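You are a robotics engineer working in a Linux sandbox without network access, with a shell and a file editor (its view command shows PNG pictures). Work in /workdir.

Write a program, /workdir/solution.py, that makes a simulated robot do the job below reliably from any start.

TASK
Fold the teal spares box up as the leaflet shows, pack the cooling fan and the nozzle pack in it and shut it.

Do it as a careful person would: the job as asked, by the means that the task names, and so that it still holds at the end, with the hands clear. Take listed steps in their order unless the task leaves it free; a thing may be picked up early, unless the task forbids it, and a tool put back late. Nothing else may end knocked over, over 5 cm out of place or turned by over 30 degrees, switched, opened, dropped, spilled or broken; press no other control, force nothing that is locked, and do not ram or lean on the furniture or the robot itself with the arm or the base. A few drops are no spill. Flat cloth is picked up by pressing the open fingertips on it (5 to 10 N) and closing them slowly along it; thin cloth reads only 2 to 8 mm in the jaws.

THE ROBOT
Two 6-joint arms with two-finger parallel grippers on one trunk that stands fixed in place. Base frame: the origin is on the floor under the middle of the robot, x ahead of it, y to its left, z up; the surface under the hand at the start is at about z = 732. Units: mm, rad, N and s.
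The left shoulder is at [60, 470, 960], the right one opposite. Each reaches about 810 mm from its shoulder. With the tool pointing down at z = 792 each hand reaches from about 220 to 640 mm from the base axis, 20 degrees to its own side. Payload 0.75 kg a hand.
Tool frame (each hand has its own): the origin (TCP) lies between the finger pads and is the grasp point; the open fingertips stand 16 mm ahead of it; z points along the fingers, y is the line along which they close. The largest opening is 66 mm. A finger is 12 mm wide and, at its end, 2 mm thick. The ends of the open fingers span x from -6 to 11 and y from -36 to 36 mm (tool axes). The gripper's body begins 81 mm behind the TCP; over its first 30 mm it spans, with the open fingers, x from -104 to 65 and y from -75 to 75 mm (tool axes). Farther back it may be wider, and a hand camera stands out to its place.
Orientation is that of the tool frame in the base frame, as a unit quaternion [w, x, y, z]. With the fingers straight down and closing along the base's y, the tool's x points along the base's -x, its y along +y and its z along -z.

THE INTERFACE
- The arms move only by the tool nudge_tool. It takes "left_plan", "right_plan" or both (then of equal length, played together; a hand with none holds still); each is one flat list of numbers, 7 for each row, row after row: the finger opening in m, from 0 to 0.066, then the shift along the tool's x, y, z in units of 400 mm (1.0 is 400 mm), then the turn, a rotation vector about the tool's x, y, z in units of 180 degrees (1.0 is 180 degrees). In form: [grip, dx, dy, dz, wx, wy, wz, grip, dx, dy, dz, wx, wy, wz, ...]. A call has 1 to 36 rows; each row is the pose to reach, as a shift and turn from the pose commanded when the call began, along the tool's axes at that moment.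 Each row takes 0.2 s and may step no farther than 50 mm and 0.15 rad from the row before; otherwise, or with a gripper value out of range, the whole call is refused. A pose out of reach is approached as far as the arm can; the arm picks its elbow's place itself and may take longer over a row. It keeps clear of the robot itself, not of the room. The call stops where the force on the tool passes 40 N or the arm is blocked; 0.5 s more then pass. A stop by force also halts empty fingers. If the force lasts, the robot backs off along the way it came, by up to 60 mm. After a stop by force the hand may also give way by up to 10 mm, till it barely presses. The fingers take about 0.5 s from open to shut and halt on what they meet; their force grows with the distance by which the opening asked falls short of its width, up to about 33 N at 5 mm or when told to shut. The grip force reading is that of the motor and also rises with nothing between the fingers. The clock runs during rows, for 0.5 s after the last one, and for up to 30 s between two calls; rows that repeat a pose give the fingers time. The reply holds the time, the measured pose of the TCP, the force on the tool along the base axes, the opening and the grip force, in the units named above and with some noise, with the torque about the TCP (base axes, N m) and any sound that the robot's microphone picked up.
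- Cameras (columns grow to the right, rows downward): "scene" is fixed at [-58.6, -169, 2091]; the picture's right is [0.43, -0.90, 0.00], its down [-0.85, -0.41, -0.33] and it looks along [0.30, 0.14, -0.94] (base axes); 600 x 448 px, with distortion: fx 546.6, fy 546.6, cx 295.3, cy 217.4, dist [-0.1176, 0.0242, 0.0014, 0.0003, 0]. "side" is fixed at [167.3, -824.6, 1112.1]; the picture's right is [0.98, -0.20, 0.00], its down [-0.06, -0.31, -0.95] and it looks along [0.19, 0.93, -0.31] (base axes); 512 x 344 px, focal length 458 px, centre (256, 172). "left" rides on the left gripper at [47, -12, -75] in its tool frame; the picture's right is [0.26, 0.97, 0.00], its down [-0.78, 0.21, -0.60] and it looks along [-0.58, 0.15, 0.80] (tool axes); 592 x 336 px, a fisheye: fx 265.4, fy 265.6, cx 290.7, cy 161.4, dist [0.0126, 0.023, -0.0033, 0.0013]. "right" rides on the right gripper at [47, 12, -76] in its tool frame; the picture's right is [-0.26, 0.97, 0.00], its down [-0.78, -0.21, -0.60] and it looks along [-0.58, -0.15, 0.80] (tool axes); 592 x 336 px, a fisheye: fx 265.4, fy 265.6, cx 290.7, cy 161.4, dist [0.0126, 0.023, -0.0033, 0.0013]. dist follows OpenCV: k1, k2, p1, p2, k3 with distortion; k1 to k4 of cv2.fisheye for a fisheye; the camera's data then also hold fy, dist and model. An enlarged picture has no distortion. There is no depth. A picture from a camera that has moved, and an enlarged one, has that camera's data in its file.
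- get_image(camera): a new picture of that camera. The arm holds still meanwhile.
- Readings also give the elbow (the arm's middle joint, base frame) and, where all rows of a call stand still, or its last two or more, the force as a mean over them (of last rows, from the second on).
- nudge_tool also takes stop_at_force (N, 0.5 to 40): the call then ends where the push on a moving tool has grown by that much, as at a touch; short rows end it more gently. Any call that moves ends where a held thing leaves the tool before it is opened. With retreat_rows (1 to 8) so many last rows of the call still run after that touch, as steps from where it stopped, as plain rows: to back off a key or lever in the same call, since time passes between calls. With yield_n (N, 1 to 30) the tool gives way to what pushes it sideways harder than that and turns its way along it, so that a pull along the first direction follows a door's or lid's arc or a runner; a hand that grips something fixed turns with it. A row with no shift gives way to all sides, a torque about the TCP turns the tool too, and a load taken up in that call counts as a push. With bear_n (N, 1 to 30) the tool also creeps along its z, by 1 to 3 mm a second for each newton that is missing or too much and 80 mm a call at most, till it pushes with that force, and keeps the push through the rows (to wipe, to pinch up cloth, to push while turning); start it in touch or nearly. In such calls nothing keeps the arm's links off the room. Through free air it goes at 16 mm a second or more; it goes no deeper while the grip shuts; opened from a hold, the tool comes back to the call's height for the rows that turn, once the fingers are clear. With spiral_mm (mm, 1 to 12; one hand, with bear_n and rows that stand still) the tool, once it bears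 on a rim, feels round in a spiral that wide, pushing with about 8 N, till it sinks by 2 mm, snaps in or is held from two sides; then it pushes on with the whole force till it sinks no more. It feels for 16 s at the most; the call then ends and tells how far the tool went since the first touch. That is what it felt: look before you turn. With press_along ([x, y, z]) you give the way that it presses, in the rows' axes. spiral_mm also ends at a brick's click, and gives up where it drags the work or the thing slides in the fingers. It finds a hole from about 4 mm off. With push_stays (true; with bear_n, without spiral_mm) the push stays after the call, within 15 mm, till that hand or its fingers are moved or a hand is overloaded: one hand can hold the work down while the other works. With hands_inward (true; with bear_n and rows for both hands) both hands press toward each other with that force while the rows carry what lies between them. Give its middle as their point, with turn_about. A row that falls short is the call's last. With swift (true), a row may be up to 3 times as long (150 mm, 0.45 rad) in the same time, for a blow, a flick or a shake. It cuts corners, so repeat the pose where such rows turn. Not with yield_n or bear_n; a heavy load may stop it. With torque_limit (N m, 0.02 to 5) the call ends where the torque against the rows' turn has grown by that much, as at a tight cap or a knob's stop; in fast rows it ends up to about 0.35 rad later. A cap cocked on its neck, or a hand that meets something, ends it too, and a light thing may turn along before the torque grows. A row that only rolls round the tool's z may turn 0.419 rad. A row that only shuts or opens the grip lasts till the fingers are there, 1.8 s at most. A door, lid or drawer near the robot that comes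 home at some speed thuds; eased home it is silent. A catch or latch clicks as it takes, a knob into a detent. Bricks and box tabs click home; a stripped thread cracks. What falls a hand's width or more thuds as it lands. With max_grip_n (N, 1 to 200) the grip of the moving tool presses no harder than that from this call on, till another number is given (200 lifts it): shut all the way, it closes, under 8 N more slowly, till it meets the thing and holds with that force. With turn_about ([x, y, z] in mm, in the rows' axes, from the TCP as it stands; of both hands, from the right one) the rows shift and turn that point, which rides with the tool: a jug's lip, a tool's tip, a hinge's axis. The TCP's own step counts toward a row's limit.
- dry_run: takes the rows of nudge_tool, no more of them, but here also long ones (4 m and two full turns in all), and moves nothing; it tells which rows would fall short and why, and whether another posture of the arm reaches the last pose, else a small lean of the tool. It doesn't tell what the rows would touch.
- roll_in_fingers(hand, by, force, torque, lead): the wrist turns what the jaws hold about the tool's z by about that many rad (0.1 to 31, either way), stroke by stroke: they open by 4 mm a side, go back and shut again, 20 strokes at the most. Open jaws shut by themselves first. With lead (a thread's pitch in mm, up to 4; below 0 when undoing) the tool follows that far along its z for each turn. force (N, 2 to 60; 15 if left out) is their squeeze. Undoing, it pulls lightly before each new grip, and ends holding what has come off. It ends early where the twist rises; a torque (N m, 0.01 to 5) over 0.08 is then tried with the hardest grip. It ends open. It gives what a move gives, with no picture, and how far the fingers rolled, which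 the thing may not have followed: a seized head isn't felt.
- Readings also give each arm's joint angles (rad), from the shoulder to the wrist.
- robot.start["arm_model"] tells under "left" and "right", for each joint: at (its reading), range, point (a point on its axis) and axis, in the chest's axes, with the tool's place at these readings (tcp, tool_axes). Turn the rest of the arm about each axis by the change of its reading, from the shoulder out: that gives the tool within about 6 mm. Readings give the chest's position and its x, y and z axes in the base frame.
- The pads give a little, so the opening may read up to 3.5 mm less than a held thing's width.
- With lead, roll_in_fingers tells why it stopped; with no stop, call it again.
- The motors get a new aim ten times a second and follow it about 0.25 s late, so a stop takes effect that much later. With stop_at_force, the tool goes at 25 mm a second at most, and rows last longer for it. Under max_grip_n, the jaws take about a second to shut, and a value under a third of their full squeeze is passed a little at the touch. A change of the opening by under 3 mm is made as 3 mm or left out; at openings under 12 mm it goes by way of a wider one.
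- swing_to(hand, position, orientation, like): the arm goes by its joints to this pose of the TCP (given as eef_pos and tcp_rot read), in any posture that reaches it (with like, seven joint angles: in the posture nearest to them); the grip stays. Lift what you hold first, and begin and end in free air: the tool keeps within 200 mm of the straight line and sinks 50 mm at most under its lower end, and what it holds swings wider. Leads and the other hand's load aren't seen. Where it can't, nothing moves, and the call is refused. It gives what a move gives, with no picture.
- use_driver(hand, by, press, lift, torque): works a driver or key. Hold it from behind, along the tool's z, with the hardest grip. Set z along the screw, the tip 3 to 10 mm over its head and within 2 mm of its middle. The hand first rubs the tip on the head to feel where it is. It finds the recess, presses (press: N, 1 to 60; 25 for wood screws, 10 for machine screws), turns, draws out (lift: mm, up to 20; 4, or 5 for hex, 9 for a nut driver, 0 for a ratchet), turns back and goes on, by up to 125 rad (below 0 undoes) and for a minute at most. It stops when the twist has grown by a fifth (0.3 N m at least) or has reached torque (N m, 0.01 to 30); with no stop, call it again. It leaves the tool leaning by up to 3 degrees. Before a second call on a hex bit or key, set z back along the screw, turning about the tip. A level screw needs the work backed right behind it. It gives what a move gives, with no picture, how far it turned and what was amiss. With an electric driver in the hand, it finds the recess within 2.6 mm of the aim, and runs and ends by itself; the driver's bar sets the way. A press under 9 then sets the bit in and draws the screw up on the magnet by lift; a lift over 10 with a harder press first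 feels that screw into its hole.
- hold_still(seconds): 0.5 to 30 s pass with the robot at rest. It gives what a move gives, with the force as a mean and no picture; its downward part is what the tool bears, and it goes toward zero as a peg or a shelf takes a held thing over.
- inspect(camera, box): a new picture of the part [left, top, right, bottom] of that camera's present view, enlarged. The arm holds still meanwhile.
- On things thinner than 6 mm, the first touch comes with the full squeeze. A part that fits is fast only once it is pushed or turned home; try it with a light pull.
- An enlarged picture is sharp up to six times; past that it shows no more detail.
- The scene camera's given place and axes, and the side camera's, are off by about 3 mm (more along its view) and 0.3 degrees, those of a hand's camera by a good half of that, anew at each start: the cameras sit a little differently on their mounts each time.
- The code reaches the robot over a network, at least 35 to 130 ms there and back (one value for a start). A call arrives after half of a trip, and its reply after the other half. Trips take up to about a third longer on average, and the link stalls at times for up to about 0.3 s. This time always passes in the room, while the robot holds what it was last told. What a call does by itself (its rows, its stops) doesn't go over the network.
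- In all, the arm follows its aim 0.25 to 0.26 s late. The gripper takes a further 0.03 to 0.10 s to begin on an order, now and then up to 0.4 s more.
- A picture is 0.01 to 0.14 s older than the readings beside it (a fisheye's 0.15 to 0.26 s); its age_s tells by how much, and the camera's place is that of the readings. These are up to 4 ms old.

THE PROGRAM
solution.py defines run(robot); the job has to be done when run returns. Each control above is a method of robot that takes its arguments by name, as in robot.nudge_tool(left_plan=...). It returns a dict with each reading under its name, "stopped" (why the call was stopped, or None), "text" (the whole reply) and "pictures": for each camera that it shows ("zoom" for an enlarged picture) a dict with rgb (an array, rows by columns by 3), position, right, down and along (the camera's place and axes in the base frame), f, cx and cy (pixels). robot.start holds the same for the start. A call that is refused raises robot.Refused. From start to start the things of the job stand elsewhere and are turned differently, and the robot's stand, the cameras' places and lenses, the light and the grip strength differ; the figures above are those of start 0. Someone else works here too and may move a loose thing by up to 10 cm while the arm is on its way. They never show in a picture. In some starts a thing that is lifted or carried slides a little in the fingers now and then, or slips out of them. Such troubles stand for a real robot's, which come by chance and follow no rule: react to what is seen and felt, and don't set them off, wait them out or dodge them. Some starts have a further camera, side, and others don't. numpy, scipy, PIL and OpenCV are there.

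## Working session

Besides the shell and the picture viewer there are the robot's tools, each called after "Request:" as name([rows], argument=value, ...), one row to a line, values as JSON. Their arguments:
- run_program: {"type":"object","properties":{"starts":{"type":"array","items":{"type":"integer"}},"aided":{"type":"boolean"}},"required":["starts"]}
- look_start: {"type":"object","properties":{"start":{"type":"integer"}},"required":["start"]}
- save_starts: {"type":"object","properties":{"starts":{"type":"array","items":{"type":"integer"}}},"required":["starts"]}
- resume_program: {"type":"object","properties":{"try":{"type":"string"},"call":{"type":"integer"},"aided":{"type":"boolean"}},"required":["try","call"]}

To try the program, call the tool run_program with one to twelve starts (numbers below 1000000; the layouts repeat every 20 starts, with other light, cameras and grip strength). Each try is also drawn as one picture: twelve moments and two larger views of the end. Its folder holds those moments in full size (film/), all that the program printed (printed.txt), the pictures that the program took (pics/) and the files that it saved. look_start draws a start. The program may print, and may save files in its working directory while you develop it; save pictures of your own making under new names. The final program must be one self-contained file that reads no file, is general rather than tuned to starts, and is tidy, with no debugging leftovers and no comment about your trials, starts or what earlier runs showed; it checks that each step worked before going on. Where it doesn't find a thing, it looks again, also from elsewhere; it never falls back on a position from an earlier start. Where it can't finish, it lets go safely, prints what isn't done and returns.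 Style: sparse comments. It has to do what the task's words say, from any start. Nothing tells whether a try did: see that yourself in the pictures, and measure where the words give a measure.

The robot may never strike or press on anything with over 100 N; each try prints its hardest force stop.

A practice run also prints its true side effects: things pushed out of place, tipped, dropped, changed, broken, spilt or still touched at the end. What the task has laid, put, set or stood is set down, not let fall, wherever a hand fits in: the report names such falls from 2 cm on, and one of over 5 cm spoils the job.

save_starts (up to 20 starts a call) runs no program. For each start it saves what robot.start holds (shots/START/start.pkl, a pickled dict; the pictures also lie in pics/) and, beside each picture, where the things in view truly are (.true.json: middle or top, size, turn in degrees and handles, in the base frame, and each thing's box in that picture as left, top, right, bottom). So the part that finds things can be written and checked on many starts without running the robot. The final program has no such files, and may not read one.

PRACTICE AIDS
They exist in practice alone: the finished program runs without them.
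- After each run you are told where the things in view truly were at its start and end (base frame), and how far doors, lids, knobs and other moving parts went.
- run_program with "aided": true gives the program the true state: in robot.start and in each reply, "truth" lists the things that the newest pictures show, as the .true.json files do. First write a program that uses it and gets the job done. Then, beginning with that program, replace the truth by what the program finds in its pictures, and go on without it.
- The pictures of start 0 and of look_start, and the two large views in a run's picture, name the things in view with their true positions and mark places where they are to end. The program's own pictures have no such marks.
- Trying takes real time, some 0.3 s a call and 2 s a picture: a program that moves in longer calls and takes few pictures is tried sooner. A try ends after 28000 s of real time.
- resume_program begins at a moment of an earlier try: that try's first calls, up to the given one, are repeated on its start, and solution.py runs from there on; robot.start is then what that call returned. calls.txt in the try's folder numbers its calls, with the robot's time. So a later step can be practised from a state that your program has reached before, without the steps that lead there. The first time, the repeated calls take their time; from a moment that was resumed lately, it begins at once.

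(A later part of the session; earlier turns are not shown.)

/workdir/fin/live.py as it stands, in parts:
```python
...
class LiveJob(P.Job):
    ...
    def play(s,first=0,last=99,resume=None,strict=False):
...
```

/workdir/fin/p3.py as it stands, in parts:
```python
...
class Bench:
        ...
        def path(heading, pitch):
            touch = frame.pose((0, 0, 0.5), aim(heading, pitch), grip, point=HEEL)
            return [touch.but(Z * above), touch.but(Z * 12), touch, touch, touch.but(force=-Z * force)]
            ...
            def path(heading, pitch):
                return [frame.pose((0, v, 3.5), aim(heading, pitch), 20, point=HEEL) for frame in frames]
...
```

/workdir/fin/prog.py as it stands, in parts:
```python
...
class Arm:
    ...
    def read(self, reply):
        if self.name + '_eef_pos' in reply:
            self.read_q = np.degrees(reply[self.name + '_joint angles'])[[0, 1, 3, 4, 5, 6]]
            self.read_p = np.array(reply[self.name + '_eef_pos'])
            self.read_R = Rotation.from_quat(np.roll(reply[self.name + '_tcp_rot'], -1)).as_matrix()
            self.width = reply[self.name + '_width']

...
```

```bash
cd /workdir; cat fin/p4.py
```

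```text
def lid_frame(frame, slope):
    """The frame of the lid, at its crease, with the back wall raised by slope."""
    return frame.sub((0, 71.6, HALF_CARD), Rx(slope)).sub((0, 53, 0))


def on_flap(lid, fold, grip=0, out=16, pull=0):
    """A grip on the flap from beyond its free edge."""
    return lid.sub((0, 133, 0), Rx(fold)).pose((0, out, 0), Rx(90), grip, (0, pull, 0))


class Folder(Bench):
    def expect(self, angles):
        self.box = self.box.bent(angles)

    def fold_side(self, su, attempt):
        """Lift the side's edge by friction, get a finger under it and bend it far past upright."""
        holder, worker = (self.lid_arm, self.front_arm)[::su]
        self.bring(FOLDING_PLACE + np.array([-5, 0, 0]) * attempt)
        half_turn = Rz(90 + 90 * su)
        self.press(holder, self.box.frame.sub(axes=half_turn).sub((20, -20, 3)), (100, 90, 110, 120), (52, 47, 58), 15)

        def finger(p, ramp, force=(0, 0, 0)):
            return self.box.frame.sub(axes=half_turn).sub((-86.5, 10, HALF_CARD)).pose(
                p, Ry(ramp) @ aim(-90, pitch), 66, force, (8.5, -33, 16))

        def lift(angle):
            inward, up = Ry(angle)[:, 0], Ry(angle)[:, 2]
            return finger(-53 * inward, angle / 2 - 8, (9 + attempt) * inward + up * np.interp(angle, (0, 5, 20), (-2, 0.5, 2)))

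        def arc(angle, push=3):
            inward, up = Ry(angle)[:, 0], Ry(angle)[:, 2]
            depth = (Ry(70)[:, 0] if angle < 70 else inward) * min(9, 3 + angle / 4)
            return finger(-53 * inward - HALF_CARD * up + depth + Y * np.interp(angle, (40, 120), (0, 25)), -15,
                          push * min(angle / 60, 1) * up + np.interp(angle, (20, 50), (5, 0)) * inward)

        def outline(choice):
            nonlocal pitch
            pitch = choice
            return [finger((-60, 0, 50), -8), finger((-60, 0, 0), -15), arc(60), arc(141), arc(70).but(Z * 50)]

        pitch, = worker.choose(outline, (62, 55, 70, 48, 78))
        self.go(worker, finger((-60, 0, 50), -8), speed=180, turn=45)
        for _ in range(1 + min(attempt, 1)):
            self.go(worker, finger((-60, 0, 0), -8), finger((-60, 0, 0), -8, -3 * Z), speed=60)
            self.go(worker, lift(0), speed=20)
            self.go(worker, *map(lift, np.linspace(0, 32, 7)), speed=50, hold=0)
            self.go(worker, finger((-62, 0, 28), -8), speed=80)
            self.look()
        self.go(worker, finger((-60, 0, 20), -15), finger((-60, 0, 0), -15), finger((-60, 0, 0), -15, -2 * Z), speed=60)
        self.go(worker, arc(6), speed=25)
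        self.go(worker, *map(arc, np.linspace(6, 141, 14)), speed=45)
        self.wait(8)
        self.go(worker, *(arc(angle, 0) for angle in np.linspace(141, 68, 6)), speed=70)

    def fold_ear(self, su, sv, attempt):
        """Sweep an ear inward with one finger, then pinch it against its side so that it stays in."""
        holder, worker = (self.front_arm, self.lid_arm)[::sv]
        self.bring(FOLDING_PLACE, 16)
        self.press(holder, self.box.frame.sub(axes=Rz(90 + 90 * sv)).sub((0, 106, 3)), (-90, -80, -100),
                   (60, 52, 68, 76), 14, above=80)
        corner = self.box.frame.sub(axes=np.diag([-su, -sv, 1])).sub((-86.5, -68.3, 0))

        def path(pitch, steep, lean):
            def outer(u, v, z=9, grip=66):
                return corner.pose((u, v, z), Ry(-7) @ aim(90, pitch), grip, point=(7, grip / 2, 16))

            def inner(u, v, heading, grip, z=11):
                return corner.pose((u, v, z), Ry(lean) @ aim(heading, steep), grip, point=(2.5, -grip / 2, 16))
            gap = 18 - min(attempt, 2)
            return [outer(-22, -42, 75), outer(-22, -42, 25), outer(-8, -43), outer(4, -44), outer(20, -40),
                    outer(33, -28, 9, 52), outer(41, -10, 10, 46), outer(42, 2, 11, 46), outer(38, -30, 11, 46),
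                    outer(34, -56, 12, 46), inner(24, -54, 88, 56), inner(27, -36, 88, 56), inner(37, -18, 88, 58),
                    inner(41, 0, 85, 58), inner(41, 8, 84, 50), inner(39, 20, 84, 42), inner(31, 31, 85, 34),
                    inner(gap - HALF_CARD, 38, 86, gap), inner(30, 31, 85, 34), inner(40, 16, 85, 46),
                    inner(42, -10, 85, 58), inner(42, -12, 85, 62, 80)]

        poses = path(*worker.choose(path, (62, 56, 68, 50, 75, 82), (66, 60, 72, 54, 80), (0, 4, 8)))
        self.go(worker, poses[0], speed=180, turn=45)
        self.go(worker, *poses[1:11], speed=70)
        self.go(worker, *poses[11:15], speed=60)
        self.go(worker, *poses[15:18], speed=40)
        self.wait(7)
        self.go(worker, *poses[18:], speed=60)

    def grab_far_side(self, frame, grip=0, z=24, push=0):
        return frame.sub((-86.5, 18, HALF_CARD), Ry(2)).pose((0, 0, z), aim(-90, 62), grip, (0, 0, -push))

    def hold_far_side(self):
        self.go(self.lid_arm, self.grab_far_side(self.box.frame, 40, 90), speed=180, turn=45)
        if self.look() > 8:
            raise Failed('the box was moved')
        self.go(self.lid_arm, self.grab_far_side(self.box.frame, 40), speed=80)
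        self.go(self.lid_arm, self.grab_far_side(self.box.frame), hold=4)
        if not 0.8 < self.lid_arm.width < 7:
            raise Failed('the far side is not in the grip')
        self.expect({'far side': 91})

    def raise_front(self, attempt):
        """Tip the box back, slip the fingers under the front wall, and raise and curl it."""
        holder, worker = self.lid_arm, self.front_arm
        self.bring(FOLDING_PLACE)
        self.hold_far_side()
        box = self.box.frame
        crease = box.sub((-10, -71.6, HALF_CARD), Rz(90))

        def tips(x, z, force=(0, 0, 0), pitch=42):
            return crease.pose((x, 0, z), aim(0, pitch), 24, force)

        def arc(angle):
            c, s = cs(angle)
            radius = np.interp(angle, (30, 75), (90, 100))
            return tips(-radius * c, radius * s, min(angle / 20, 1.5) * np.array([s, 0, c]))

        self.go(worker, tips(-135, 70), speed=180, turn=45)
        self.move({holder: [self.grab_far_side(box.about((0, 71.6, 4), Rx(-11 - 2 * attempt)))],
                   worker: [tips(-135, 15)]}, speed=50, turn=15)
        self.go(worker, tips(-97, 15), speed=60)
        self.go(holder, self.grab_far_side(box), self.grab_far_side(box, push=8), speed=40, turn=15)
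        self.go(worker, *map(arc, np.linspace(10, 86, 10)), speed=60)
        self.go(worker, *(tips(x, z, (1, 0, -2), pitch) for x, z, pitch in
                          ((8, 96, 42), (18, 87, 42), (26, 73, 44), (27, 58, 48), (24, 45, 52))), speed=35)
        self.wait(6)
        self.go(worker, tips(20, 70, pitch=46), tips(-5, 95), tips(-50, 110), speed=60)
        self.expect({'front wall': 49, 'wall top': 47})

    def lock_front(self, attempt):
        """Draw the inner wall over and in, and rub it down between the fingers till its tabs click."""
        worker, clicks = self.front_arm, self.rig.clicks
        self.bring(FOLDING_PLACE, 20)
        self.hold_far_side()
        self.go(self.lid_arm, self.grab_far_side(self.box.frame, push=8))
        self.look()
        crease = self.box.frame.sub((8, -71.6, HALF_CARD), Rz(90))

        def lead(x, z, ramp):
            return crease.pose((x, 0, z), Ry(ramp) @ aim(90, 62 - ramp / 3), 44, point=(5, -23, 16))

        def astride(z, ramp, grip, along=0):
            return crease.pose((-HALF_CARD, along, z), Ry(ramp) @ aim(90, 62 - ramp / 3), grip, point=(5, grip / 2, 16))

        self.go(worker, lead(-60, 110, -25), lead(-50, 76, -25), speed=150, turn=45)
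        self.go(worker, lead(-20, 76, -25), lead(5, 76, -25), lead(22, 72, -22), lead(30, 62, -20), speed=50)
        self.go(worker, astride(38, -16, 42), astride(24, -10, 42), speed=40)
        self.go(worker, astride(14, -4, 35), astride(6, 0, 30), astride(5, 0, 24), speed=18, hold=3)
        self.go(worker, astride(8, 0, 12).but(grip=24), speed=15, hold=2)
        self.go(worker, worker.goal.but(grip=5), hold=5)
        self.expect({'front wall': 90, 'wall top': 80, 'inner wall': 100, 'near side': 89, 'near front ear': 90,
                     'far front ear': 90})
        for along, squeeze, push in ((0, 11, 16), (0, 14, 20), (-22, 14, 20), (25, 14, 20)):
            if self.rig.clicks >= clicks + 2:
                break
            self.go(worker, worker.goal.but(grip=17), hold=4, max_grip_n=200)
            self.go(worker, astride(24, 0, 10, along).but(grip=17), speed=30)
            self.go(worker, worker.goal.but(grip=0), hold=4, max_grip_n=squeeze)
            self.go(worker, *(astride(z, 0, 10, along).but(grip=0, force=-Z * push) for z in (22, 14, 6)), speed=15)
        self.go(worker, worker.goal.but(grip=20), hold=4, max_grip_n=200)
        self.go(worker, worker.goal.but(Z * 70, 24))
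        if self.rig.clicks == clicks:
            raise Failed('the tabs did not click')
        self.clear(self.lid_arm)
        self.look()
        top = self.box.frame.pose((0, -66, 57), aim(90, 90), 50)
        self.go(worker, top.but(Z * 30), turn=45)
        self.go(worker, top, top.but(force=-Z * 26), speed=40, hold=12)
        self.go(worker, top, top.but(Z * 30))
        self.expect({'wall top': 90, 'inner wall': 90})

    def raise_back(self, attempt):
        """Tip the box by its front wall, take the flap, and pull the lid and the back wall upright."""
        holder, worker = self.front_arm, self.lid_arm
        if self.box['back wall'] < 10:
            self.bring(PACKING_PLACE)
        box, rest = self.box.frame, self.box['back wall']

        def clasp(tilt, grip=0, z=14, push=0):
            frame = box.about((0, -73, 1), Rx(tilt)).sub((8, -68.3, 0), Rz(90))
            return frame.pose((0, 0, z), aim(90, 62), grip, (0, 0, -push))

        def lid(tilt, slope):
            return lid_frame(box.about((0, -73, 1), Rx(tilt)), slope)

        def arc(slope, pull=0):
            return on_flap(lid(0, slope), np.interp(slope, (45, 97), (0, -10)), pull=pull)

        tilt = max(22 - 0.7 * rest, 0)
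        self.move({holder: [clasp(0, 40, 90)], worker: [on_flap(lid(tilt, rest - 2), 8, 66, 90).but(Z * 60)]},
                  speed=180, turn=45)
        if self.look() > 8:
            raise Failed('the box was moved')
        self.move({holder: [clasp(0, 40)], worker: [on_flap(lid(tilt, rest - 2), 8, 66, 90)]}, speed=80)
        self.go(holder, clasp(0), hold=4)
        if not 5 < holder.width < 14:
            raise Failed('the front wall is not in the grip')
        self.go(holder, clasp(tilt), turn=15)
        self.go(worker, on_flap(lid(tilt, rest - 2), 8, 66), speed=80)
        self.go(worker, worker.goal.but(grip=0), hold=4)
        if worker.width < 0.8:
            self.go(worker, on_flap(lid(tilt, rest - 2), 8, 66, 90))
            self.go(holder, clasp(0), turn=15)
            raise Failed('the flap is not in the grip')
        shares, slope = np.linspace(0, 1, 5), max(38, rest)
        self.move({holder: [clasp(tilt * (1 - t)) for t in shares] + [clasp(0, push=10)],
                   worker: [on_flap(lid(tilt * (1 - t), rest + (slope - rest) * t), 8 - 8 * t, pull=1) for t in shares]},
                  speed=60, turn=15)
        self.go(worker, *(arc(angle, 2) for angle in np.linspace(slope, 97, 9)), speed=90)
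        self.wait(7)
        self.go(worker, *map(arc, np.linspace(97, 44, 6)), speed=110)
        self.go(worker, worker.goal.but(grip=50), on_flap(lid(0, 44), 0, 56, 90))
        self.expect({'back wall': 42})
        self.loose.add('lid')

    def hold_floor(self):
        self.press(self.front_arm, self.box.frame.sub((0, -10, 3)), (90, 100, 80, 110), (68, 64, 76), 20, above=90)

    def slope(self):
        """The back wall's angle at which a straight lid would have its end where the real one has."""
        return self.box['back wall'] + 0.7 * self.box['lid']

    def take_card(self, arm):
        self.go(arm, arm.goal.but(grip=0), hold=4)
        if not 0.8 < arm.width < 7:
            raise Failed('the card is not in the grip')

    def fold_wing(self, su, attempt):
        """Turn a wing up in the grip, then push it over and pinch it to the lid so that it stays upright."""
        worker = self.lid_arm
        self.hold_floor()
        c, s = cs(9)
        R = np.array([[su * c, 0, -s], [-su * s, 0, -c], [0, su, 0]])
        gap, start = 21 - 2 * attempt, self.box[f'{ENDS[su]} wing']

        def crease(lift=0):
            return lid_frame(self.box.frame, self.slope() + lift).sub(axes=np.diag([su, 1, 1])).sub((82, 0, 0))

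        def grip(fold, opening=0, along=90, lift=0):
            return crease(lift).pose(Ry(-fold) @ (27, along, 0), Ry(-fold) @ R, opening)

        def upper(u, height, opening, roll, along=90):
            return crease().pose((u, along, height), Ry(roll) @ R, opening, point=(2.5, su * opening / 2, 16))

        self.go(worker, on_flap(lid_frame(self.box.frame, self.slope()), 0, 56, 90), speed=180, turn=45)
        if start < 35:
            self.go(worker, grip(start, 56, 150), speed=120)
            self.go(worker, grip(start, 56), speed=80)
            self.take_card(worker)
            self.go(worker, *(grip(fold, lift=min(fold / 15, 3)) for fold in np.linspace(start, 102, 5)), turn=35)
            self.wait(3)
            self.go(worker, grip(78, lift=2), grip(55), grip(55, 30), grip(55, 30, 142), turn=35)
        self.go(worker, upper(54, 30, 44, 8, 142), upper(54, 30, 44, 8), turn=45)
        self.go(worker, upper(15, 33, 46, 8), upper(-6, 33, 42, 6), upper(-22, 33, 37, 3), upper(-32, 32, 34, 0), speed=40)
        self.go(worker, upper(-38, gap - HALF_CARD, gap, 0), speed=20, hold=3)
        self.wait(7)
        self.go(worker, upper(-36, 52, 58, 0), upper(-36, 52, 58, 0, 150), speed=60)

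    def fold_flap(self, attempt):
        worker = self.lid_arm
        self.hold_floor()
        start = self.box['flap']

        def grip(fold, opening=0, out=24):
            return on_flap(lid_frame(self.box.frame, self.slope() - 8 * min((fold - start) / 60, 1)), fold, opening, out)

        self.go(worker, grip(start, 56, 90), speed=180, turn=45)
        self.go(worker, grip(start, 56), speed=100)
        self.take_card(worker)
        self.go(worker, *map(grip, np.linspace(start, 98, 5)), turn=35)
        self.wait(7)
        self.go(worker, grip(80), grip(60), grip(60, 30), grip(60, 30, 80), turn=35)

    def shut(self, attempt):
        """One hand swings the lid over from behind; the other holds the box and then tucks the flap in."""
        holder, worker = self.front_arm, self.lid_arm
        self.press(holder, self.box.frame.sub((0, -68, 56)), (90,), (45,), 16, grip=50, above=60)

        def upper(x, z, pitch, grip=56, push=0):
            crease = self.box.frame.sub((0, 71.6, HALF_CARD), Rz(-90))
            return crease.pose((x, 0, z), aim(0, pitch, 90), grip, (push, 0, 0), (2.5, grip / 2 + HALF_CARD, 16))

        def behind(slope, along, gap):
            c, s = cs(slope)
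            return upper(-along * c - gap * s, along * s - gap * c, 42)

        def over(slope, pitch, grip=56, push=0):
            c, s = cs(slope)
            return upper(52 * c - HALF_CARD * s, 53 + 52 * s + HALF_CARD * c, pitch, grip, push)

        def tuck(slope, fold, gap=0, push=0):
            pitch = np.interp(fold - slope, (20, 80), (50, 38))
            flap = self.box.frame.sub((0, 71.6, 54.5), Rx(180 - slope)).sub((0, 133, 0), Rx(fold))
            gap += HALF_CARD + 5.5 * abs(cs(fold - slope + pitch)[0])
            return Pose(flap.at((0, 23, -gap)), self.box.frame.axes @ aim(90, pitch), 50, flap.axes[:, 2] * push)

        def shift(v, z):
            return self.box.frame.axes @ (0, v, z)

        self.go(worker, upper(-240, 170, 60), upper(-225, 70, 42), speed=150, turn=45)
        self.go(worker, *(behind(slope, 174, 2 + 12 * max(np.tan(np.radians(64 - slope)), 0))
                          for slope in np.linspace(min(24, self.slope() - 8), 66, 6)), speed=80)
        self.go(worker, behind(76, 145, 2), behind(84, 120, 2), behind(91, 103, 1), speed=70)
        self.go(worker, over(78, 45), over(70, 45, 58), over(52, 47, 58), over(37, 50, 58), speed=35)
        self.go(holder, holder.goal.but(), holder.goal.but(shift(-45, 30)), tuck(37, 56).but(shift(-55, 15)))
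        self.expect({'back wall': 90, 'lid': 48})
        self.look()
        self.go(holder, tuck(37, 56, 14))
        stages = ((36, 60, 0), (32, 76, 3), (27, 93, 5), (22, 105, 6), (16, 106, 6))
        self.move({holder: [tuck(slope, fold, 0, push) for slope, fold, push in stages],
                   worker: [over(slope, np.interp(slope, (16, 37), (68, 50)), 56, push) for slope, _, push in stages]},
                  speed=22, hold=2)
        self.go(worker, over(13, 70), speed=30)
        self.go(holder, holder.goal.but(shift(-30, 25)), speed=40)
        self.go(worker, over(3, 80).but(force=-Z * 3), speed=30)
        self.expect({'back wall': 88, 'lid': 90, 'flap': 88, 'near back ear': 90, 'far back ear': 90})
        self.press(holder, self.box.frame.sub((0, -62, 56)), (90,), (45,), 14, grip=50, above=30)
        self.wait(7)


class Job(Folder):
    def __init__(self, robot):
        super().__init__(robot)
        self.things = [Thing('cooling fan', (40, 40, 20), blackness, 0.3),
                       Thing('nozzle pack', (56, 38, 18), yellowness, 0.1)]
        self.table = None

    def on_table(self, places):
        return np.all(places @ self.table[:, :2].T + self.table[:, 2] < 20, -1)

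    def locate(self, thing):
        """Find a thing from the scene camera or else from the hands, held over the table."""
        self.clear()
        bounds = (190, -620), (820, 680), 3, self.on_table
        if thing.find(self.overview(), *bounds):
            return
        for arm, x, y in product(self.rig.arms, (280, 480), (330,)):
            self.rig.swing(arm, Pose((x, -y * arm.sign, 1000), aim(0, 90), 66))
            self.go(arm, arm.goal.but(grip=66), hold=3)
            found = thing.find(Shot(self.rig, arm).view(), *bounds)
            self.clear()
            if found:
                return
        raise Failed(f'the {thing.name} was not found')

    def carry(self, thing, target, headings, pitches, height):
        """Take a thing where it lies and set it down at the target, passing over things up to height."""
        arm = self.arm_for(thing)

        def grasp(place, heading, pitch, grip, up=0):
            return Pose(place + Z * (10 + up), aim(heading, pitch), grip, point=(2.5, 0, 10))

        def path(quarters, pitch, heading):
            taken = thing.heading + 90 * quarters
            return [grasp(thing.place, taken, pitch, 66, 95), grasp(thing.place, taken, pitch, 66),
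                    grasp(thing.place, taken, pitch, 0, height), grasp(target, heading, pitch, 0, height),
                    grasp(target, heading, pitch, 0)]

        def merit(choice):
            awkward = abs(wrap(thing.heading + 90 * choice[0] - 30 * arm.sign)) / 60
            return arm.ease(path(*choice)) - awkward - thing.size[1 - choice[0] % 2] / 4 + choice[1] / 20

        choice = max(product(range(4), pitches, headings), key=merit)
        self.go(arm, path(*choice)[0], speed=180, turn=45, hold=3)
        before = thing.heading
        if not thing.find(Shot(self.rig, arm).view(), thing.place - 75, thing.place + 75, 1.5):
            raise Failed(f'the {thing.name} was moved')
        period = 90 if thing.size[0] == thing.size[1] else 180
        thing.heading = before + (thing.heading - before + period / 2) % period - period / 2
        hover, take, lifted, above, put = path(*choice)
        width = thing.size[1 - choice[0] % 2]

        def check_grip():
            if abs(arm.width - width) > 6:
                raise Failed(f'the {thing.name} is not in the grip')

        self.go(arm, take.but(Z * 40), take, speed=80, hold=2)
        self.go(arm, take.but(grip=0), hold=4)
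        check_grip()
        self.go(arm, lifted, speed=120)
        check_grip()
        self.go(arm, above, put.but(Z * 25), speed=140, turn=45)
        check_grip()
        self.go(arm, put, put.but(force=-Z * 3), speed=35, hold=2)
        check_grip()
        self.go(arm, put.but(grip=min(width + 10, 66)), hold=3)
        self.go(arm, arm.goal.but(Z * 80))
        thing.place = target

    def arm_for(self, thing):
        return min(self.rig.arms, key=lambda arm: norm(thing.place - arm.shoulder))

    def clearance(self, places):
        """The distance from all that the blank is going to sweep."""
        stops = np.vstack([np.linspace(self.box.place, FOLDING_PLACE, 8), np.linspace(FOLDING_PLACE, PACKING_PLACE, 4)])
        swept = np.vstack([self.box.moved(place).edge_points()[::2, :2] for place in stops])
        return cKDTree(swept).query(places[..., :2])[0]

    def set_aside(self, thing):
        """Move a thing to the nearest free spot on the table that the blank will not cover."""
        self.clear()
        places, free = table_top(self.overview(), self.box)
        free |= norm(places - thing.place[:2]) < 45
        room = cv2.distanceTransform(free.astype(np.uint8), cv2.DIST_L2, 5) * 2.5
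        outreach = norm(places - self.arm_for(thing).shoulder[:2])
        merit = (np.minimum.reduce([room - 42, self.clearance(places) - 62, 585 - outreach, places[..., 0] - 290]).clip(None, 8)
                 - norm(places - thing.place[:2]) / 50)
        spot = places[np.unravel_index(merit.argmax(), merit.shape)]
        self.carry(thing, np.array([*spot, TABLE]), (0,), (85, 75, 65, 55), 25)

    def make_room(self, thing, attempt):
        self.locate(thing)
        if self.clearance(thing.place) < 48:
            self.set_aside(thing)
            self.locate(thing)
            if self.clearance(thing.place) < 40:
                raise Failed(f'the {thing.name} is still in the way')

    def pack(self, thing, attempt):
        self.locate(thing)
        spot = (38, 15, 3) if self.arm_for(thing) is self.lid_arm else (-22, -25, 3)
        self.carry(thing, self.box.frame.at(spot), (0,), (85, 76, 68), 175 if spot[0] > 0 else 75)
        self.clear()
        found = thing.find(self.overview(thing.place[None], 100), thing.place - 90, thing.place + 90, 1.5)
        if not found or np.any(np.abs(self.box.frame.local(thing.place)[:2]) > (62, 46)):
            raise Failed(f'the {thing.name} is not seen in the box')

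    def steps(self):
        """Each step's name, what does it, and the range that each crease must then be in."""
        steps = [(f'make room for the blank beside the {thing.name}', partial(self.make_room, thing), {})
                 for thing in self.things]
        steps += [(f'fold up the {ENDS[su]} side', partial(self.fold_side, su), {f'{ENDS[su]} side': (72, 100)})
                  for su in (-1, 1)]
        steps += [(f'fold in the {ENDS[su]} {end} ear', partial(self.fold_ear, su, sv),
                   {f'{ENDS[su]} {end} ear': (82, 112)}) for sv, end in ((-1, 'front'), (1, 'back')) for su in (-1, 1)]
        steps += [('raise the front wall', self.raise_front, {'front wall': (30, 95)}),
                  ('lock the inner wall', self.lock_front, {'front wall': (83, 97)}),
                  ('raise the back wall', self.raise_back, {'back wall': (28, 70)})]
        steps += [(f'fold the {ENDS[su]} wing', partial(self.fold_wing, su), {f'{ENDS[su]} wing': (86, 112)})
                  for su in (1, -1)]
        steps += [('fold the flap', self.fold_flap, {'back wall': (15, 70), 'flap': (42, 85)})]
        steps += [(f'pack the {thing.name}', partial(self.pack, thing), {}) for thing in self.things]
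        return steps + [('shut the lid', self.shut, {'back wall': (83, 97), 'lid': (83, 100)})]

    def carry_out(self, name, action, ranges):
        for attempt in range(4):
            try:
                action(attempt)
                trouble = None
            except Failed as failure:
                trouble = failure
            try:
                self.clear()
                self.look(*ranges)
            except Failed as failure:
                trouble = failure
            trouble = trouble or next((f'the {crease} is at {self.box[crease]:.0f} degrees'
                                       for crease, (low, high) in ranges.items()
                                       if not low <= self.box[crease] <= high), None)
            if not trouble:
                return
            print(f'Could not {name}: {trouble}.')
        raise GaveUp(f'could not {name}')

    def prepare(self):
        self.find_blank()
        self.calibrate()
        places, top = table_top(self.overview(), self.box)
        self.table = ConvexHull(np.r_[places[top], self.box.edge_points()[:, :2]]).equations

    def do(self):
        left = self.steps()
        try:
            self.prepare()
            while left:
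                self.carry_out(*left[0])
                left.pop(0)
            print('The box is folded, packed and shut.')
        except (Failed, GaveUp) as trouble:
            print(f'Stopped: {trouble}. Not done: {", ".join(name for name, _, _ in left)}.')
            for arm in self.rig.arms:
                with suppress(Failed):
                    self.clear(arm)


def run(robot):
    Job(robot).do()
```

```bash
cd /workdir; cat runs/044_start6/log.txt; cat fin/chk.py fin/build.sh; cat mont.py
```

```text
   5 survey:781 [406.7 111.5 146.1]   F* e[1,0,-2] f[5,-1,0] w66
   7 survey:781 [406.7 111.6 146.1]   F* e[1,-1,-2] f[2,-1,1] w66
   9 survey:781 [406.7 111.5 146.1]   F* e[1,-1,-1] f[5,-2,1] w66
   11 survey:781 [406.7 111.5 146.1]   F* e[1,0,-2] f[0,0,1] w66
   13 survey:781 [406.7 111.6 146.1]   F* e[0,0,1] f[0,0,-2] w66
   15 survey:781 [406.7 111.6 146.1]   F* e[1,-1,-2] f[4,-1,2] w66
   17 clear:714 [406.7 111.6 146.1]   F* e[1,-1,0] f[0,-1,-3] w66
LOOK 19 calibrate:791/survey:785 [407.6 112.9 146. ] sup 0.79 moved 0.1 cpu 0.2 {} ERR [ 0.9  1.3 -0.2] {}
   20 survey:781 [406.7 111.5 146.1]   B* e[0,2,-3] f[0,5,-1] w66
   22 survey:781 [406.7 111.5 146.1]   B* e[0,1,-2] f[0,0,1] w66
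   24 survey:781 [406.7 111.5 146.1]   B* e[-1,2,-2] f[-1,5,1] w66
   26 survey:781 [406.7 111.5 146.1]   B* e[0,1,-3] f[0,0,1] w66
   28 survey:781 [406.7 111.5 146.1]   B* e[-1,0,0] f[0,0,-2] w66
   30 survey:781 [406.7 111.5 146.1]   B* e[-1,3,-3] f[0,4,1] w66
   32 clear:714 [406.7 111.5 146.1]   B* e[-1,0,1] f[0,2,-3] w66
LOOK 34 calibrate:791/survey:785 [407.5 112.9 146. ] sup 0.79 moved 0.0 cpu 0.2 {} ERR [ 0.9  1.3 -0.2] {}
LOOK 35 prepare:1333/calibrate:823 [407.2 111.9 145.5] sup 0.78 moved 2.6 cpu 0.2 {} ERR [ 0.5  0.2 -0.6] {}
CAL left [ 0.9 -0.1  0.5 -1.9 -1.3  1.2] [ 1.5 -0.6  0.1 -0.  -0.  -0. ]
CAL right [-0.9  0.4 -0.6  1.   1.7 -0.9] [ 0.6 -0.8 -0.4 -0.   0.  -0. ]
STEP 0 make room for the blank beside the cooling fan call 36 real 57
LOOK 38 carry_out:1320 [407.2 111.9 145.5] sup 0.79 moved 0.1 cpu 0.2 {} ERR [ 0.5  0.3 -0.6] {}
STEP 1 make room for the blank beside the nozzle pack call 38 real 60
CARRY nozzle pack [ 481. -152.  732.] 99 ([479.0, -149.0, 741.0], -84.0) to [ 557.5 -305.   732. ]
   41 carry:1230 [406.8 111.5 146.1]   B* e[-1,1,-2] f[2,7,0] w66
   43 carry:1243 [406.8 111.4 146.1]   B* e[1,1,-1] f[-1,-2,1] w66
   44 carry:1244 [406.8 111.4 146.1]   B* e[1,1,-2] f[0,2,0] w37
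   45 carry:1246 [406.8 111.4 146.1]   B* e[0,0,-1] f[0,1,-3] w37
   46 carry:1248 [406.7 111.8 146. ]   B* e[1,1,-2] f[3,4,1] w37
   47 carry:1250 [406.7 111.8 146. ]   B* e[1,1,-2] f[0,1,4] w37
   48 carry:1252 [406.7 111.8 146. ]   B* e[0,-1,1] f[0,-1,-2] w48
   49 carry:1253 [406.7 111.8 146. ]   B* e[1,0,0] f[1,0,-3] w48
   50 clear:714 [406.7 111.8 146. ]   B* e[0,0,0] f[2,0,-3] w48
LOOK 53 carry_out:1320 [407.2 111.9 145.5] sup 0.78 moved 0.0 cpu 0.2 {} ERR [ 0.5  0.3 -0.6] {}
STEP 2 fold up the far side call 53 real 89
   54 drag:849 [406.7 111.5 146.1]   F* e[2,0,-1] f[5,0,1] w20 B* e[0,2,-1] f[0,6,1] w20
LOOK 55 bring:864/drag:850 [407.1 111.8 145.5] sup 0.79 moved 0.3 cpu 0.1 {} ERR [ 0.4  0.3 -0.7] {}
   56 drag:852 [406.7 111.5 146.1]   F* e[3,0,-1] f[0,1,8] w20 B* e[-1,4,-2] f[1,-4,6] w20
   57 drag:854 [404.3  48.8 154.1]   F* e[2,-1,-1] f[5,-3,8] w20 B* e[-3,7,-2] f[1,-5,0] w20
   58 drag:856 [404.6  48.7 154.1]   F* e[0,-1,1] f[0,0,-2] w20 B* e[0,0,1] f[0,-1,-2] w20
   59 clear:714 [404.6  48.7 154.1]   F* e[1,0,0] f[1,-1,-4] w20 B e[0,-1,2] f[0,-1,-2] w20
   61 clear:714 [404.6  48.6 154.1]   B* e[0,0,2] f[0,1,-4] w20
LOOK 65 fold_side:888/bring:866 [404.6  49.2 153.5] sup 0.82 moved 96.1 cpu 0.6 {} ERR [-0.1  0.7 -0.6] {}
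   66 drag:849 [404.6  48.7 154.1]   F* e[2,0,-2] f[4,0,1] w20 B* e[0,3,-4] f[0,4,0] w20
LOOK 67 bring:864/drag:850 [404.5  49.1 153.4] sup 0.83 moved 0.4 cpu 0.1 {} ERR [-0.1  0.4 -0.7] {}
   68 drag:852 [404.6  48.7 154.1]   F* e[3,-1,-1] f[-1,0,9] w20 B* e[1,3,-2] f[-1,-5,8] w20
   69 drag:854 [403.2  30.5 158.1]   F* e[4,2,0] f[-5,-1,0] w21 B* e[-2,7,-2] f[1,-3,0] w20
   70 drag:856 [403.5  31.  158.1]   F* e[0,0,2] f[-1,0,-2] w20 B* e[0,0,0] f[1,1,-3] w20
   71 clear:714 [403.5  31.  158.1]   F* e[1,-1,-1] f[-1,0,-3] w20 B e[0,-1,1] f[0,0,-2] w20
   73 clear:714 [403.6  30.9 158.1]   B* e[-1,0,1] f[0,0,-3] w20
LOOK 75 fold_side:888/bring:866 [403.3  31.4 157.5] sup 0.81 moved 34.6 cpu 0.2 {} ERR [-0.2  0.4 -0.7] {}
   76 press:831 [403.5  31.  158.1]   F* e[0,-1,-2] f[5,-1,2] w60
LOOK 77 fold_side:890/press:832 [403.3  31.5 157.5] sup 0.87 moved 0.1 cpu 0.2 {} ERR [-0.2  0.5 -0.6] {}
   78 press:834 [403.5  31.  158.1]   F* e[2,-2,-1] f[-5,4,18] w60
LOOK 79 fold_side:890/press:835 [403.4  31.5 157.4] sup 0.88 moved 0.1 cpu 0.1 {} ERR [-0.2  0.5 -0.6] {}
   80 fold_side:912 [403.6  31.1 158.1]   F e[3,-1,-1] f[-5,4,18] w60 B* e[1,2,-2] f[3,5,1] w66
   81 fold_side:914 [403.6  31.1 158.1]   F e[2,-1,0] f[-6,4,17] w60 B* e[1,2,-2] f[0,0,5] w66
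   82 fold_side:915 [401.9  30.9 157.3]   F e[3,-1,-1] f[0,2,22] w61 B* e[2,4,-1] f[-15,-5,-3] w66
   83 fold_side:916 [400.6  30.5 156.6]  fs=29 F e[4,-2,-1] f[-1,1,20] w61 B* e[1,6,-4] f[-12,-5,-2] w66
   84 fold_side:917 [400.6  30.5 156.6]  fs=9 F e[4,-1,-1] f[-1,3,19] w61 B* e[1,1,-1] f[4,6,2] w66
LOOK 85 carry_out:1314/fold_side:918 [400.4  31.1 155.9] sup 0.78 moved 11.0 cpu 0.2 {} ERR [-0.2  0.6 -0.7] {'fs': -9}
   86 fold_side:919 [400.6  30.5 156.6]   F e[3,-1,0] f[-3,4,18] w61 B* e[2,2,-2] f[4,7,4] w66
   87 fold_side:920 [400.6  30.5 156.6]  fs=13 F e[3,-1,0] f[0,1,20] w61 B* e[1,1,2] f[-9,-4,-3] w66
   88 fold_side:921 [400.2  30.4 156.4]  fs=136 ffe=-3 fbe=-3 F e[4,-1,-1] f[-1,4,18] w61 B* e[0,0,3] f[-4,-2,7] w66
   90 fold_side:923 [400.   30.4 156.4]  fs=82 ffe=-1 fbe=-1 F e[4,-1,-1] f[-1,4,18] w61 B* e[1,1,0] f[3,6,2] w66
   91 clear:714 [400.6  30.1 156.3]   F* e[0,-1,-2] f[0,0,-2] w60 B e[0,1,-1] f[2,5,1] w66
   93 clear:714 [400.7  30.1 156.3]   B* e[-2,1,-1] f[1,0,-2] w66
LOOK 95 carry_out:1320 [400.5  30.6 155.7] sup 0.86 moved 1.4 cpu 0.5 {'fs': 82} ERR [-0.1  0.4 -0.7] {}
STEP 3 fold up the near side call 95 real 170
   96 drag:849 [400.7  30.  156.3]   F* e[2,0,-3] f[4,0,2] w20 B* e[1,2,-3] f[1,4,0] w20
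LOOK 97 bring:864/drag:850 [400.5  30.5 155.6] sup 0.82 moved 0.2 cpu 0.1 {} ERR [-0.2  0.5 -0.7] {}
   98 drag:852 [401.1  29.8 156.2]   F* e[3,-2,-1] f[-2,2,8] w20 B* e[0,3,-2] f[-1,-4,8] w20
   99 drag:854 [405.4  31.2 158.5]   F* e[2,-4,-1] f[-5,3,1] w20 B* e[1,2,-2] f[5,4,5] w21
   100 drag:856 [405.4  31.3 158.5]   F* e[-1,0,2] f[-1,0,-1] w20 B* e[1,-1,1] f[1,-1,-2] w20
   101 clear:714 [405.4  31.3 158.5]   F* e[0,-2,-1] f[1,0,-2] w20 B e[1,-1,1] f[0,-1,-2] w20
   103 clear:714 [405.5  31.2 158.5]   B* e[1,1,0] f[0,1,-2] w20
LOOK 105 fold_side:888/bring:866 [405.3  31.8 157.8] sup 0.86 moved 16.6 cpu 0.2 {} ERR [-0.1  0.6 -0.6] {}
   106 press:831 [405.5  31.3 158.5]   B* e[2,3,-2] f[2,4,2] w60
LOOK 107 fold_side:890/press:832 [405.2  31.7 157.8] sup 0.82 moved 0.3 cpu 0.2 {} ERR [-0.3  0.4 -0.7] {}
   108 press:834 [405.4  31.2 158.5]   B* e[2,4,-3] f[-1,-7,13] w60
LOOK 109 fold_side:890/press:835 [405.1  31.6 157.8] sup 0.82 moved 0.2 cpu 0.2 {} ERR [-0.3  0.4 -0.7] {}
   110 fold_side:912 [405.2  31.  158.5]   F* e[1,-1,-3] f[3,-1,2] w66 B e[2,3,-1] f[0,-6,14] w60
   111 fold_side:914 [405.1  30.7 158.5]   F* e[2,-3,0] f[9,-4,10] w66 B e[1,3,-1] f[-1,-6,13] w60
   112 fold_side:915 [407.7  28.7 158.3]   F* e[-3,-2,0] f[17,-4,10] w66 B e[-1,5,-2] f[-2,-2,16] w60
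   113 fold_side:916 [411.1  26.1 157.6]  ns=26 F* e[-5,-2,-6] f[14,-3,2] w66 B e[-5,6,-2] f[-3,-2,15] w60
   114 fold_side:917 [411.4  25.9 157.5]  ns=7 F* e[1,0,0] f[-6,1,-3] w66 B e[-5,6,-2] f[-4,-2,16] w60
LOOK 115 carry_out:1314/fold_side:918 [411.3  26.2 156.8] sup 0.81 moved 11.7 cpu 0.2 {} ERR [-0.1  0.3 -0.7] {'ns': -7}
   116 fold_side:919 [411.3  25.9 157.5]   F* e[1,-1,-1] f[6,-5,7] w66 B e[-5,6,-1] f[-4,-3,15] w60
   117 fold_side:920 [411.4  25.8 157.5]   F* e[1,-1,-1] f[19,-5,12] w66 B e[-5,6,-2] f[-4,-3,14] w60
   118 fold_side:921 [412.3  25.  157.3]  ns=139 nfe=-7 nbe=-7 F* e[2,0,0] f[10,-3,6] w66 B e[-6,7,-2] f[-3,-3,14] w60
   120 fold_side:923 [412.2  25.  157.3]  ns=83 nfe=0 nbe=0 F* e[1,0,0] f[-4,1,-3] w66 B e[-7,6,-2] f[-3,-1,15] w60
   121 clear:714 [412.2  25.  157.3]   F* e[1,-1,-2] f[0,0,-3] w66 B e[-6,7,-2] f[-4,-2,15] w60
   123 clear:714 [410.8  27.  157.3]   B* e[0,1,0] f[-1,-2,-2] w60
LOOK 125 carry_out:1320 [410.7  27.4 156.7] sup 0.92 moved 2.1 cpu 0.5 {'ns': 83} ERR [-0.1  0.4 -0.7] {}
STEP 4 end call 125
import sys,pickle,traceback; sys.path[:0]=['/workdir/fin','/workdir/src']
import numpy as np, prog as P
from prog import Z,TABLE,norm
from dev import body,gap,_solid
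np.set_printoptions(precision=1,suppress=True,linewidth=200)
_c={}
def boxbody(box):
    o={}
    for n,org,R in zip(P.NAMES,box.origins,box.axes):
        if n not in _c: _c[n]=_solid(np.array([(u,v,z) for u,v in P.PANELS[n][2] for z in (-1.5,1.5)],float),8)
        V,E=_c[n]; N=E[:,:3]@R.T; o[n]=(V@R.T+org,np.c_[N,E[:,3]-N@org])
    return o
def where():
    f=[x for x in traceback.extract_stack() if x.filename.endswith('prog.py') and x.name not in ('go','move','call','<dictcomp>','trace')]
    return '/'.join(f'{x.name}:{x.lineno}' for x in f[-2:])
def check(rig,tr,box,out=print):
    n=len(next(iter(tr.values()))); w={}; bb=boxbody(box) if box is not None else None
    def up(k,v,what=''):
        if v<w.get(k,(1e9,))[0]: w[k]=(v,what)
    for k in sorted({*range(0,n,2),n-1}):
        bd={}
        for a in rig.arms:
            pose,q=tr[a][k][:2] if a in tr else (a.goal,a.goal_q); bd[a.name]=b=body(a.name,np.radians(q),max(pose.grip,0))
            if a not in tr: continue
            up('reach',a.spare_reach(pose),a.name); up('lim',a.joint_room(q),str(q.round())); up('q5',abs(q[4]))
            for nm,(V,E) in b.items():
                up('plate',np.maximum(V[:,0]-178,V[:,2]-833).min(),nm); up('leaf',((595-V[:,0])*0.82+(V[:,2]-732)*0.57).min(),nm)
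                if nm[0]!='f': up('table',V[:,2].min()-732,nm)
            if bb: up('box',*gap({m:v for m,v in b.items() if m[0]!='f'},bb))
        up('hands',*gap(bd['left'],bd['right']))
    lim=dict(reach=12,lim=5,q5=12,plate=18,leaf=10,table=15,hands=15,box=6)
    bad={k:f'{v[0]:.0f} {v[1]}' for k,v in w.items() if v[0]<lim[k]}
    if bad: out('TIGHT',where(),bad)
#!/bin/sh
cd /workdir/fin && cat p1.py p2.py p3.py p4.py > prog.py && python3 -c "import prog"
import sys
from PIL import Image, ImageDraw
def mont(files,cols,out,scale=1.0):
    ims=[Image.open(f).convert('RGB') for f in files]
    w=max(i.size[0] for i in ims); h=max(i.size[1] for i in ims)
    M=Image.new('RGB',(w*cols,h*((len(ims)+cols-1)//cols)))
    for j,i in enumerate(ims):
        d=ImageDraw.Draw(i); d.text((3,3),files[j].split('/')[-1][:-4],fill=(255,255,0),stroke_width=1,stroke_fill=(0,0,0))
        M.paste(i,(w*(j%cols),h*(j//cols)))
    if scale!=1: M=M.resize((int(M.size[0]*scale),int(M.size[1]*scale)),Image.LANCZOS)
    M.save(out)
if __name__=='__main__':
    mont(sys.argv[4:],int(sys.argv[2]),sys.argv[1],float(sys.argv[3]))
```

```bash
cd /workdir; cat > h.sh <<'E'
#!/bin/sh
# h.sh first last [resume] [strict]
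R=None; [ -n "$3" ] && [ "$3" != "-" ] && R="'$3'"
cat > /workdir/solution.py <<EOF
import sys; sys.path.insert(0,'/workdir/fin')
from live import *
def run(robot):
    LiveJob(robot).play($1,$2,resume=$R,strict=${4:-2})
EOF
/workdir/fin/build.sh
E
chmod +x h.sh; ./h.sh 4 9 044_start6 2; cat solution.py
```

```text
import sys; sys.path.insert(0,'/workdir/fin')
from live import *
def run(robot):
    LiveJob(robot).play(4,9,resume='044_start6',strict=2)
```

Request:
resume_program(try="044_start6", call=125, aided=true)

```text
start 6: the program crashed; ended at 229 s after 0 calls; force stops 0; side effects: none; picture: runs/045_start6/film.png
truly, at the start (base frame, mm): teal spares box middle [407.0, 112.0, 733.0], turned 146.0 degrees; cooling fan middle [409.0, 360.0, 742.0], turned 99.0 degrees; teal spares box inside top [406.0, 110.0, 735.0], turned 146.0 degrees; nozzle pack middle [479.0, -149.0, 741.0], turned -84.0 degrees; teal spares box left lid wing middle [383.0, -107.0, 733.0], turned to 0.0 degrees (shut 90.0, open 0.0); teal spares box lid middle [300.0, -47.0, 733.0], turned to -0.0 degrees (shut 90.0, open 0.0); teal spares box back wall middle [352.0, 30.0, 733.0], turned to -0.0 degrees (shut 90.0, open 0.0); teal spares box left back ear middle [446.0, -32.0, 733.0], turned to 0.0 degrees (shut 90.0, open 0.0); teal spares box lid flap middle [251.0, -121.0, 733.0], turned to 0.0 degrees (shut 90.0, open 0.0); teal spares box right lid wing middle [214.0, 7.0, 733.0], turned to 0.0 degrees (shut 90.0, open 0.0); teal spares box right back ear middle [258.0, 94.0, 733.0], turned to 0.0 degrees (shut 90.0, open 0.0); teal spares box left side middle [501.0, 48.0, 733.0], turned to -0.0 degrees (shut 90.0, open 0.0); teal spares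 box right front ear middle [367.0, 256.0, 733.0], turned to -0.0 degrees (shut 90.0, open 0.0); teal spares box inner wall middle [495.0, 242.0, 733.0], turned to -0.0 degrees (shut 90.0, open 0.0); teal spares box wall top middle [478.0, 218.0, 733.0], turned to -0.0 degrees (shut 90.0, open 0.0); teal spares box front wall middle [461.0, 193.0, 733.0], turned to -0.0 degrees (shut 90.0, open 0.0)
truly, at the end (base frame, mm): teal spares box middle [411.0, 27.0, 733.0], turned 157.0 degrees; cooling fan middle [409.0, 360.0, 742.0], turned 99.0 degrees; teal spares box inside top [410.0, 25.0, 735.0], turned 157.0 degrees; nozzle pack middle [558.0, -302.0, 741.0], turned -179.0 degrees; teal spares box right lid wing middle [242.0, -113.0, 734.0], turned to 0.2 degrees (shut 90.0, open 0.0); teal spares box lid flap middle [303.0, -231.0, 734.0], turned to 0.1 degrees (shut 90.0, open 0.0); teal spares box right back ear middle [290.0, -28.0, 760.0], turned to -0.5 degrees (shut 90.0, open 0.0); teal spares box lid middle [337.0, -150.0, 734.0], turned to -0.0 degrees (shut 90.0, open 0.0); teal spares box right side middle [328.0, 62.0, 760.0], turned to 82.9 degrees (shut 90.0, open 0.0); teal spares box right front ear middle [365.0, 152.0, 760.0], turned to -0.5 degrees (shut 90.0, open 0.0); teal spares box back wall middle [373.0, -64.0, 734.0], turned to 0.0 degrees (shut 90.0, open 0.0); teal spares box left lid wing middle [430.0, -192.0, 734.0], turned to 0.1 degrees (shut 90.0, open 0.0); stepper driver middle [390.0, -455.0, 752.0], turned -90.0 degrees; teal spares box left back ear middle [457.0, -98.0, 760.0], turned to -0.6 degrees (shut 90.0, open 0.0)
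truly, parts that move: teal spares box left lid wing turns from 90 (shut) to 0 (open) degrees: 0 at the start, 0 to 0.1 on the way, 0.1 at the end; teal spares box lid turns from 90 (shut) to 0 (open) degrees: -0 at the start, -0.3 to -0 on the way, -0 at the end; teal spares box back wall turns from 90 (shut) to 0 (open) degrees: -0 at the start, -0 to 0.2 on the way, 0 at the end; teal spares box left back ear turns from 90 (shut) to 0 (open) degrees: 0 at the start, -8.3 to 0 on the way, -0.6 at the end; teal spares box lid flap turns from 90 (shut) to 0 (open) degrees: 0 at the start, 0 to 0.1 on the way, 0.1 at the end; teal spares box right lid wing turns from 90 (shut) to 0 (open) degrees: 0 at the start, 0 to 0.2 on the way, 0.2 at the end; teal spares box right back ear turns from 90 (shut) to 0 (open) degrees: 0 at the start, -12.4 to 0.1 on the way, -0.5 at the end; teal spares box left side turns from 90 (shut) to 0 (open) degrees: -0 at the start, -0 to 138.7 on the way, 81.3 at the end
Traceback (most recent call last):
  File "solution.py", line 4, in run
    LiveJob(robot).play(4,9,resume='044_start6',strict=2)
    ~~~~~~~^^^^^^^
  File "/workdir/fin/live.py", line 43, in __init__
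    P.Rig,old=LiveRig,P.Rig; super().__init__(robot); P.Rig=old; s.rig.job=s; s.rig.truth=robot.start.get('truth'); s.t0=time.time()
                             ~~~~~~~~~~~~~~~~^^^^^^^
  File "/workdir/fin/prog.py", line 1189, in __init__
    super().__init__(robot)
    ~~~~~~~~~~~~~~~~^^^^^^^
  File "/workdir/fin/prog.py", line 700, in __init__
    self.scene = robot.start['pictures']['scene']
                 ~~~~~~~~~~~~~~~~~~~~~~~^^^^^^^^^
KeyError: 'scene'
```

```bash
cd /workdir; python3 - <<'E'
p='fin/live.py'; s=open(p).read()
s=s.replace("        P.Rig,old=LiveRig,P.Rig;","        robot.start.setdefault('pictures',{}).setdefault('scene',None)\n        P.Rig,old=LiveRig,P.Rig;")
open(p,'w').write(s)
E
```

```text
(no output)
```

Request:
resume_program(try="044_start6", call=125, aided=true)

```text
start 6: the program ran to its end; ended at 269 s after 20 calls; force stops 0; side effects: none; picture: runs/046_start6/film.png
truly, at the start (base frame, mm): teal spares box middle [407.0, 112.0, 733.0], turned 146.0 degrees; cooling fan middle [409.0, 360.0, 742.0], turned 99.0 degrees; teal spares box inside top [406.0, 110.0, 735.0], turned 146.0 degrees; nozzle pack middle [479.0, -149.0, 741.0], turned -84.0 degrees; teal spares box left lid wing middle [383.0, -107.0, 733.0], turned to 0.0 degrees (shut 90.0, open 0.0); teal spares box lid middle [300.0, -47.0, 733.0], turned to -0.0 degrees (shut 90.0, open 0.0); teal spares box back wall middle [352.0, 30.0, 733.0], turned to -0.0 degrees (shut 90.0, open 0.0); teal spares box left back ear middle [446.0, -32.0, 733.0], turned to 0.0 degrees (shut 90.0, open 0.0); teal spares box lid flap middle [251.0, -121.0, 733.0], turned to 0.0 degrees (shut 90.0, open 0.0); teal spares box right lid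 wing middle [214.0, 7.0, 733.0], turned to 0.0 degrees (shut 90.0, open 0.0); teal spares box right back ear middle [258.0, 94.0, 733.0], turned to 0.0 degrees (shut 90.0, open 0.0); teal spares box left side middle [501.0, 48.0, 733.0], turned to -0.0 degrees (shut 90.0, open 0.0); teal spares box right front ear middle [367.0, 256.0, 733.0], turned to -0.0 degrees (shut 90.0, open 0.0); teal spares box inner wall middle [495.0, 242.0, 733.0], turned to -0.0 degrees (shut 90.0, open 0.0); teal spares box wall top middle [478.0, 218.0, 733.0], turned to -0.0 degrees (shut 90.0, open 0.0); teal spares box front wall middle [461.0, 193.0, 733.0], turned to -0.0 degrees (shut 90.0, open 0.0)
truly, at the end (base frame, mm): teal spares box middle [411.0, 27.0, 734.0], turned 157.0 degrees; cooling fan middle [409.0, 360.0, 742.0], turned 99.0 degrees; teal spares box inside top [410.0, 25.0, 735.0], turned 157.0 degrees; nozzle pack middle [558.0, -302.0, 741.0], turned -179.0 degrees; teal spares box right lid wing middle [242.0, -114.0, 734.0], turned to 0.2 degrees (shut 90.0, open 0.0); teal spares box lid flap middle [304.0, -231.0, 734.0], turned to 0.1 degrees (shut 90.0, open 0.0); teal spares box right back ear middle [290.0, -29.0, 760.0], turned to -0.5 degrees (shut 90.0, open 0.0); teal spares box lid middle [338.0, -150.0, 734.0], turned to 0.0 degrees (shut 90.0, open 0.0); teal spares box right side middle [328.0, 61.0, 760.0], turned to 82.9 degrees (shut 90.0, open 0.0); teal spares box right front ear middle [365.0, 151.0, 760.0], turned to -0.5 degrees (shut 90.0, open 0.0); teal spares box back wall middle [373.0, -64.0, 734.0], turned to -0.0 degrees (shut 90.0, open 0.0); teal spares box left lid wing middle [431.0, -192.0, 734.0], turned to 0.1 degrees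 (shut 90.0, open 0.0); stepper driver middle [390.0, -455.0, 752.0], turned -90.0 degrees; teal spares box left back ear middle [457.0, -98.0, 760.0], turned to -0.5 degrees (shut 90.0, open 0.0)
truly, parts that move: teal spares box left lid wing turns from 90 (shut) to 0 (open) degrees: 0 at the start, 0 to 0.1 on the way, 0.1 at the end; teal spares box lid turns from 90 (shut) to 0 (open) degrees: -0 at the start, -0 to 0.1 on the way, 0 at the end; teal spares box back wall turns from 90 (shut) to 0 (open) degrees: -0 at the start, -0 to -0 on the way, -0 at the end; teal spares box left back ear turns from 90 (shut) to 0 (open) degrees: 0 at the start, -0.6 to 0 on the way, -0.5 at the end; teal spares box lid flap turns from 90 (shut) to 0 (open) degrees: 0 at the start, 0 to 0.1 on the way, 0.1 at the end; teal spares box right lid wing turns from 90 (shut) to 0 (open) degrees: 0 at the start, 0 to 0.2 on the way, 0.2 at the end; teal spares box right back ear turns from 90 (shut) to 0 (open) degrees: 0 at the start, -0.5 to 0 on the way, -0.5 at the end; teal spares box left side turns from 90 (shut) to 0 (open) degrees: -0 at the start, -0 to 81.3 on the way, 81.3 at the end
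Could not fold in the far front ear: the left hand cannot reach [554.  85. 765.].
Could not fold in the far front ear: the left hand cannot reach [554.  86. 765.].
GAVE UP at 4 strict
```

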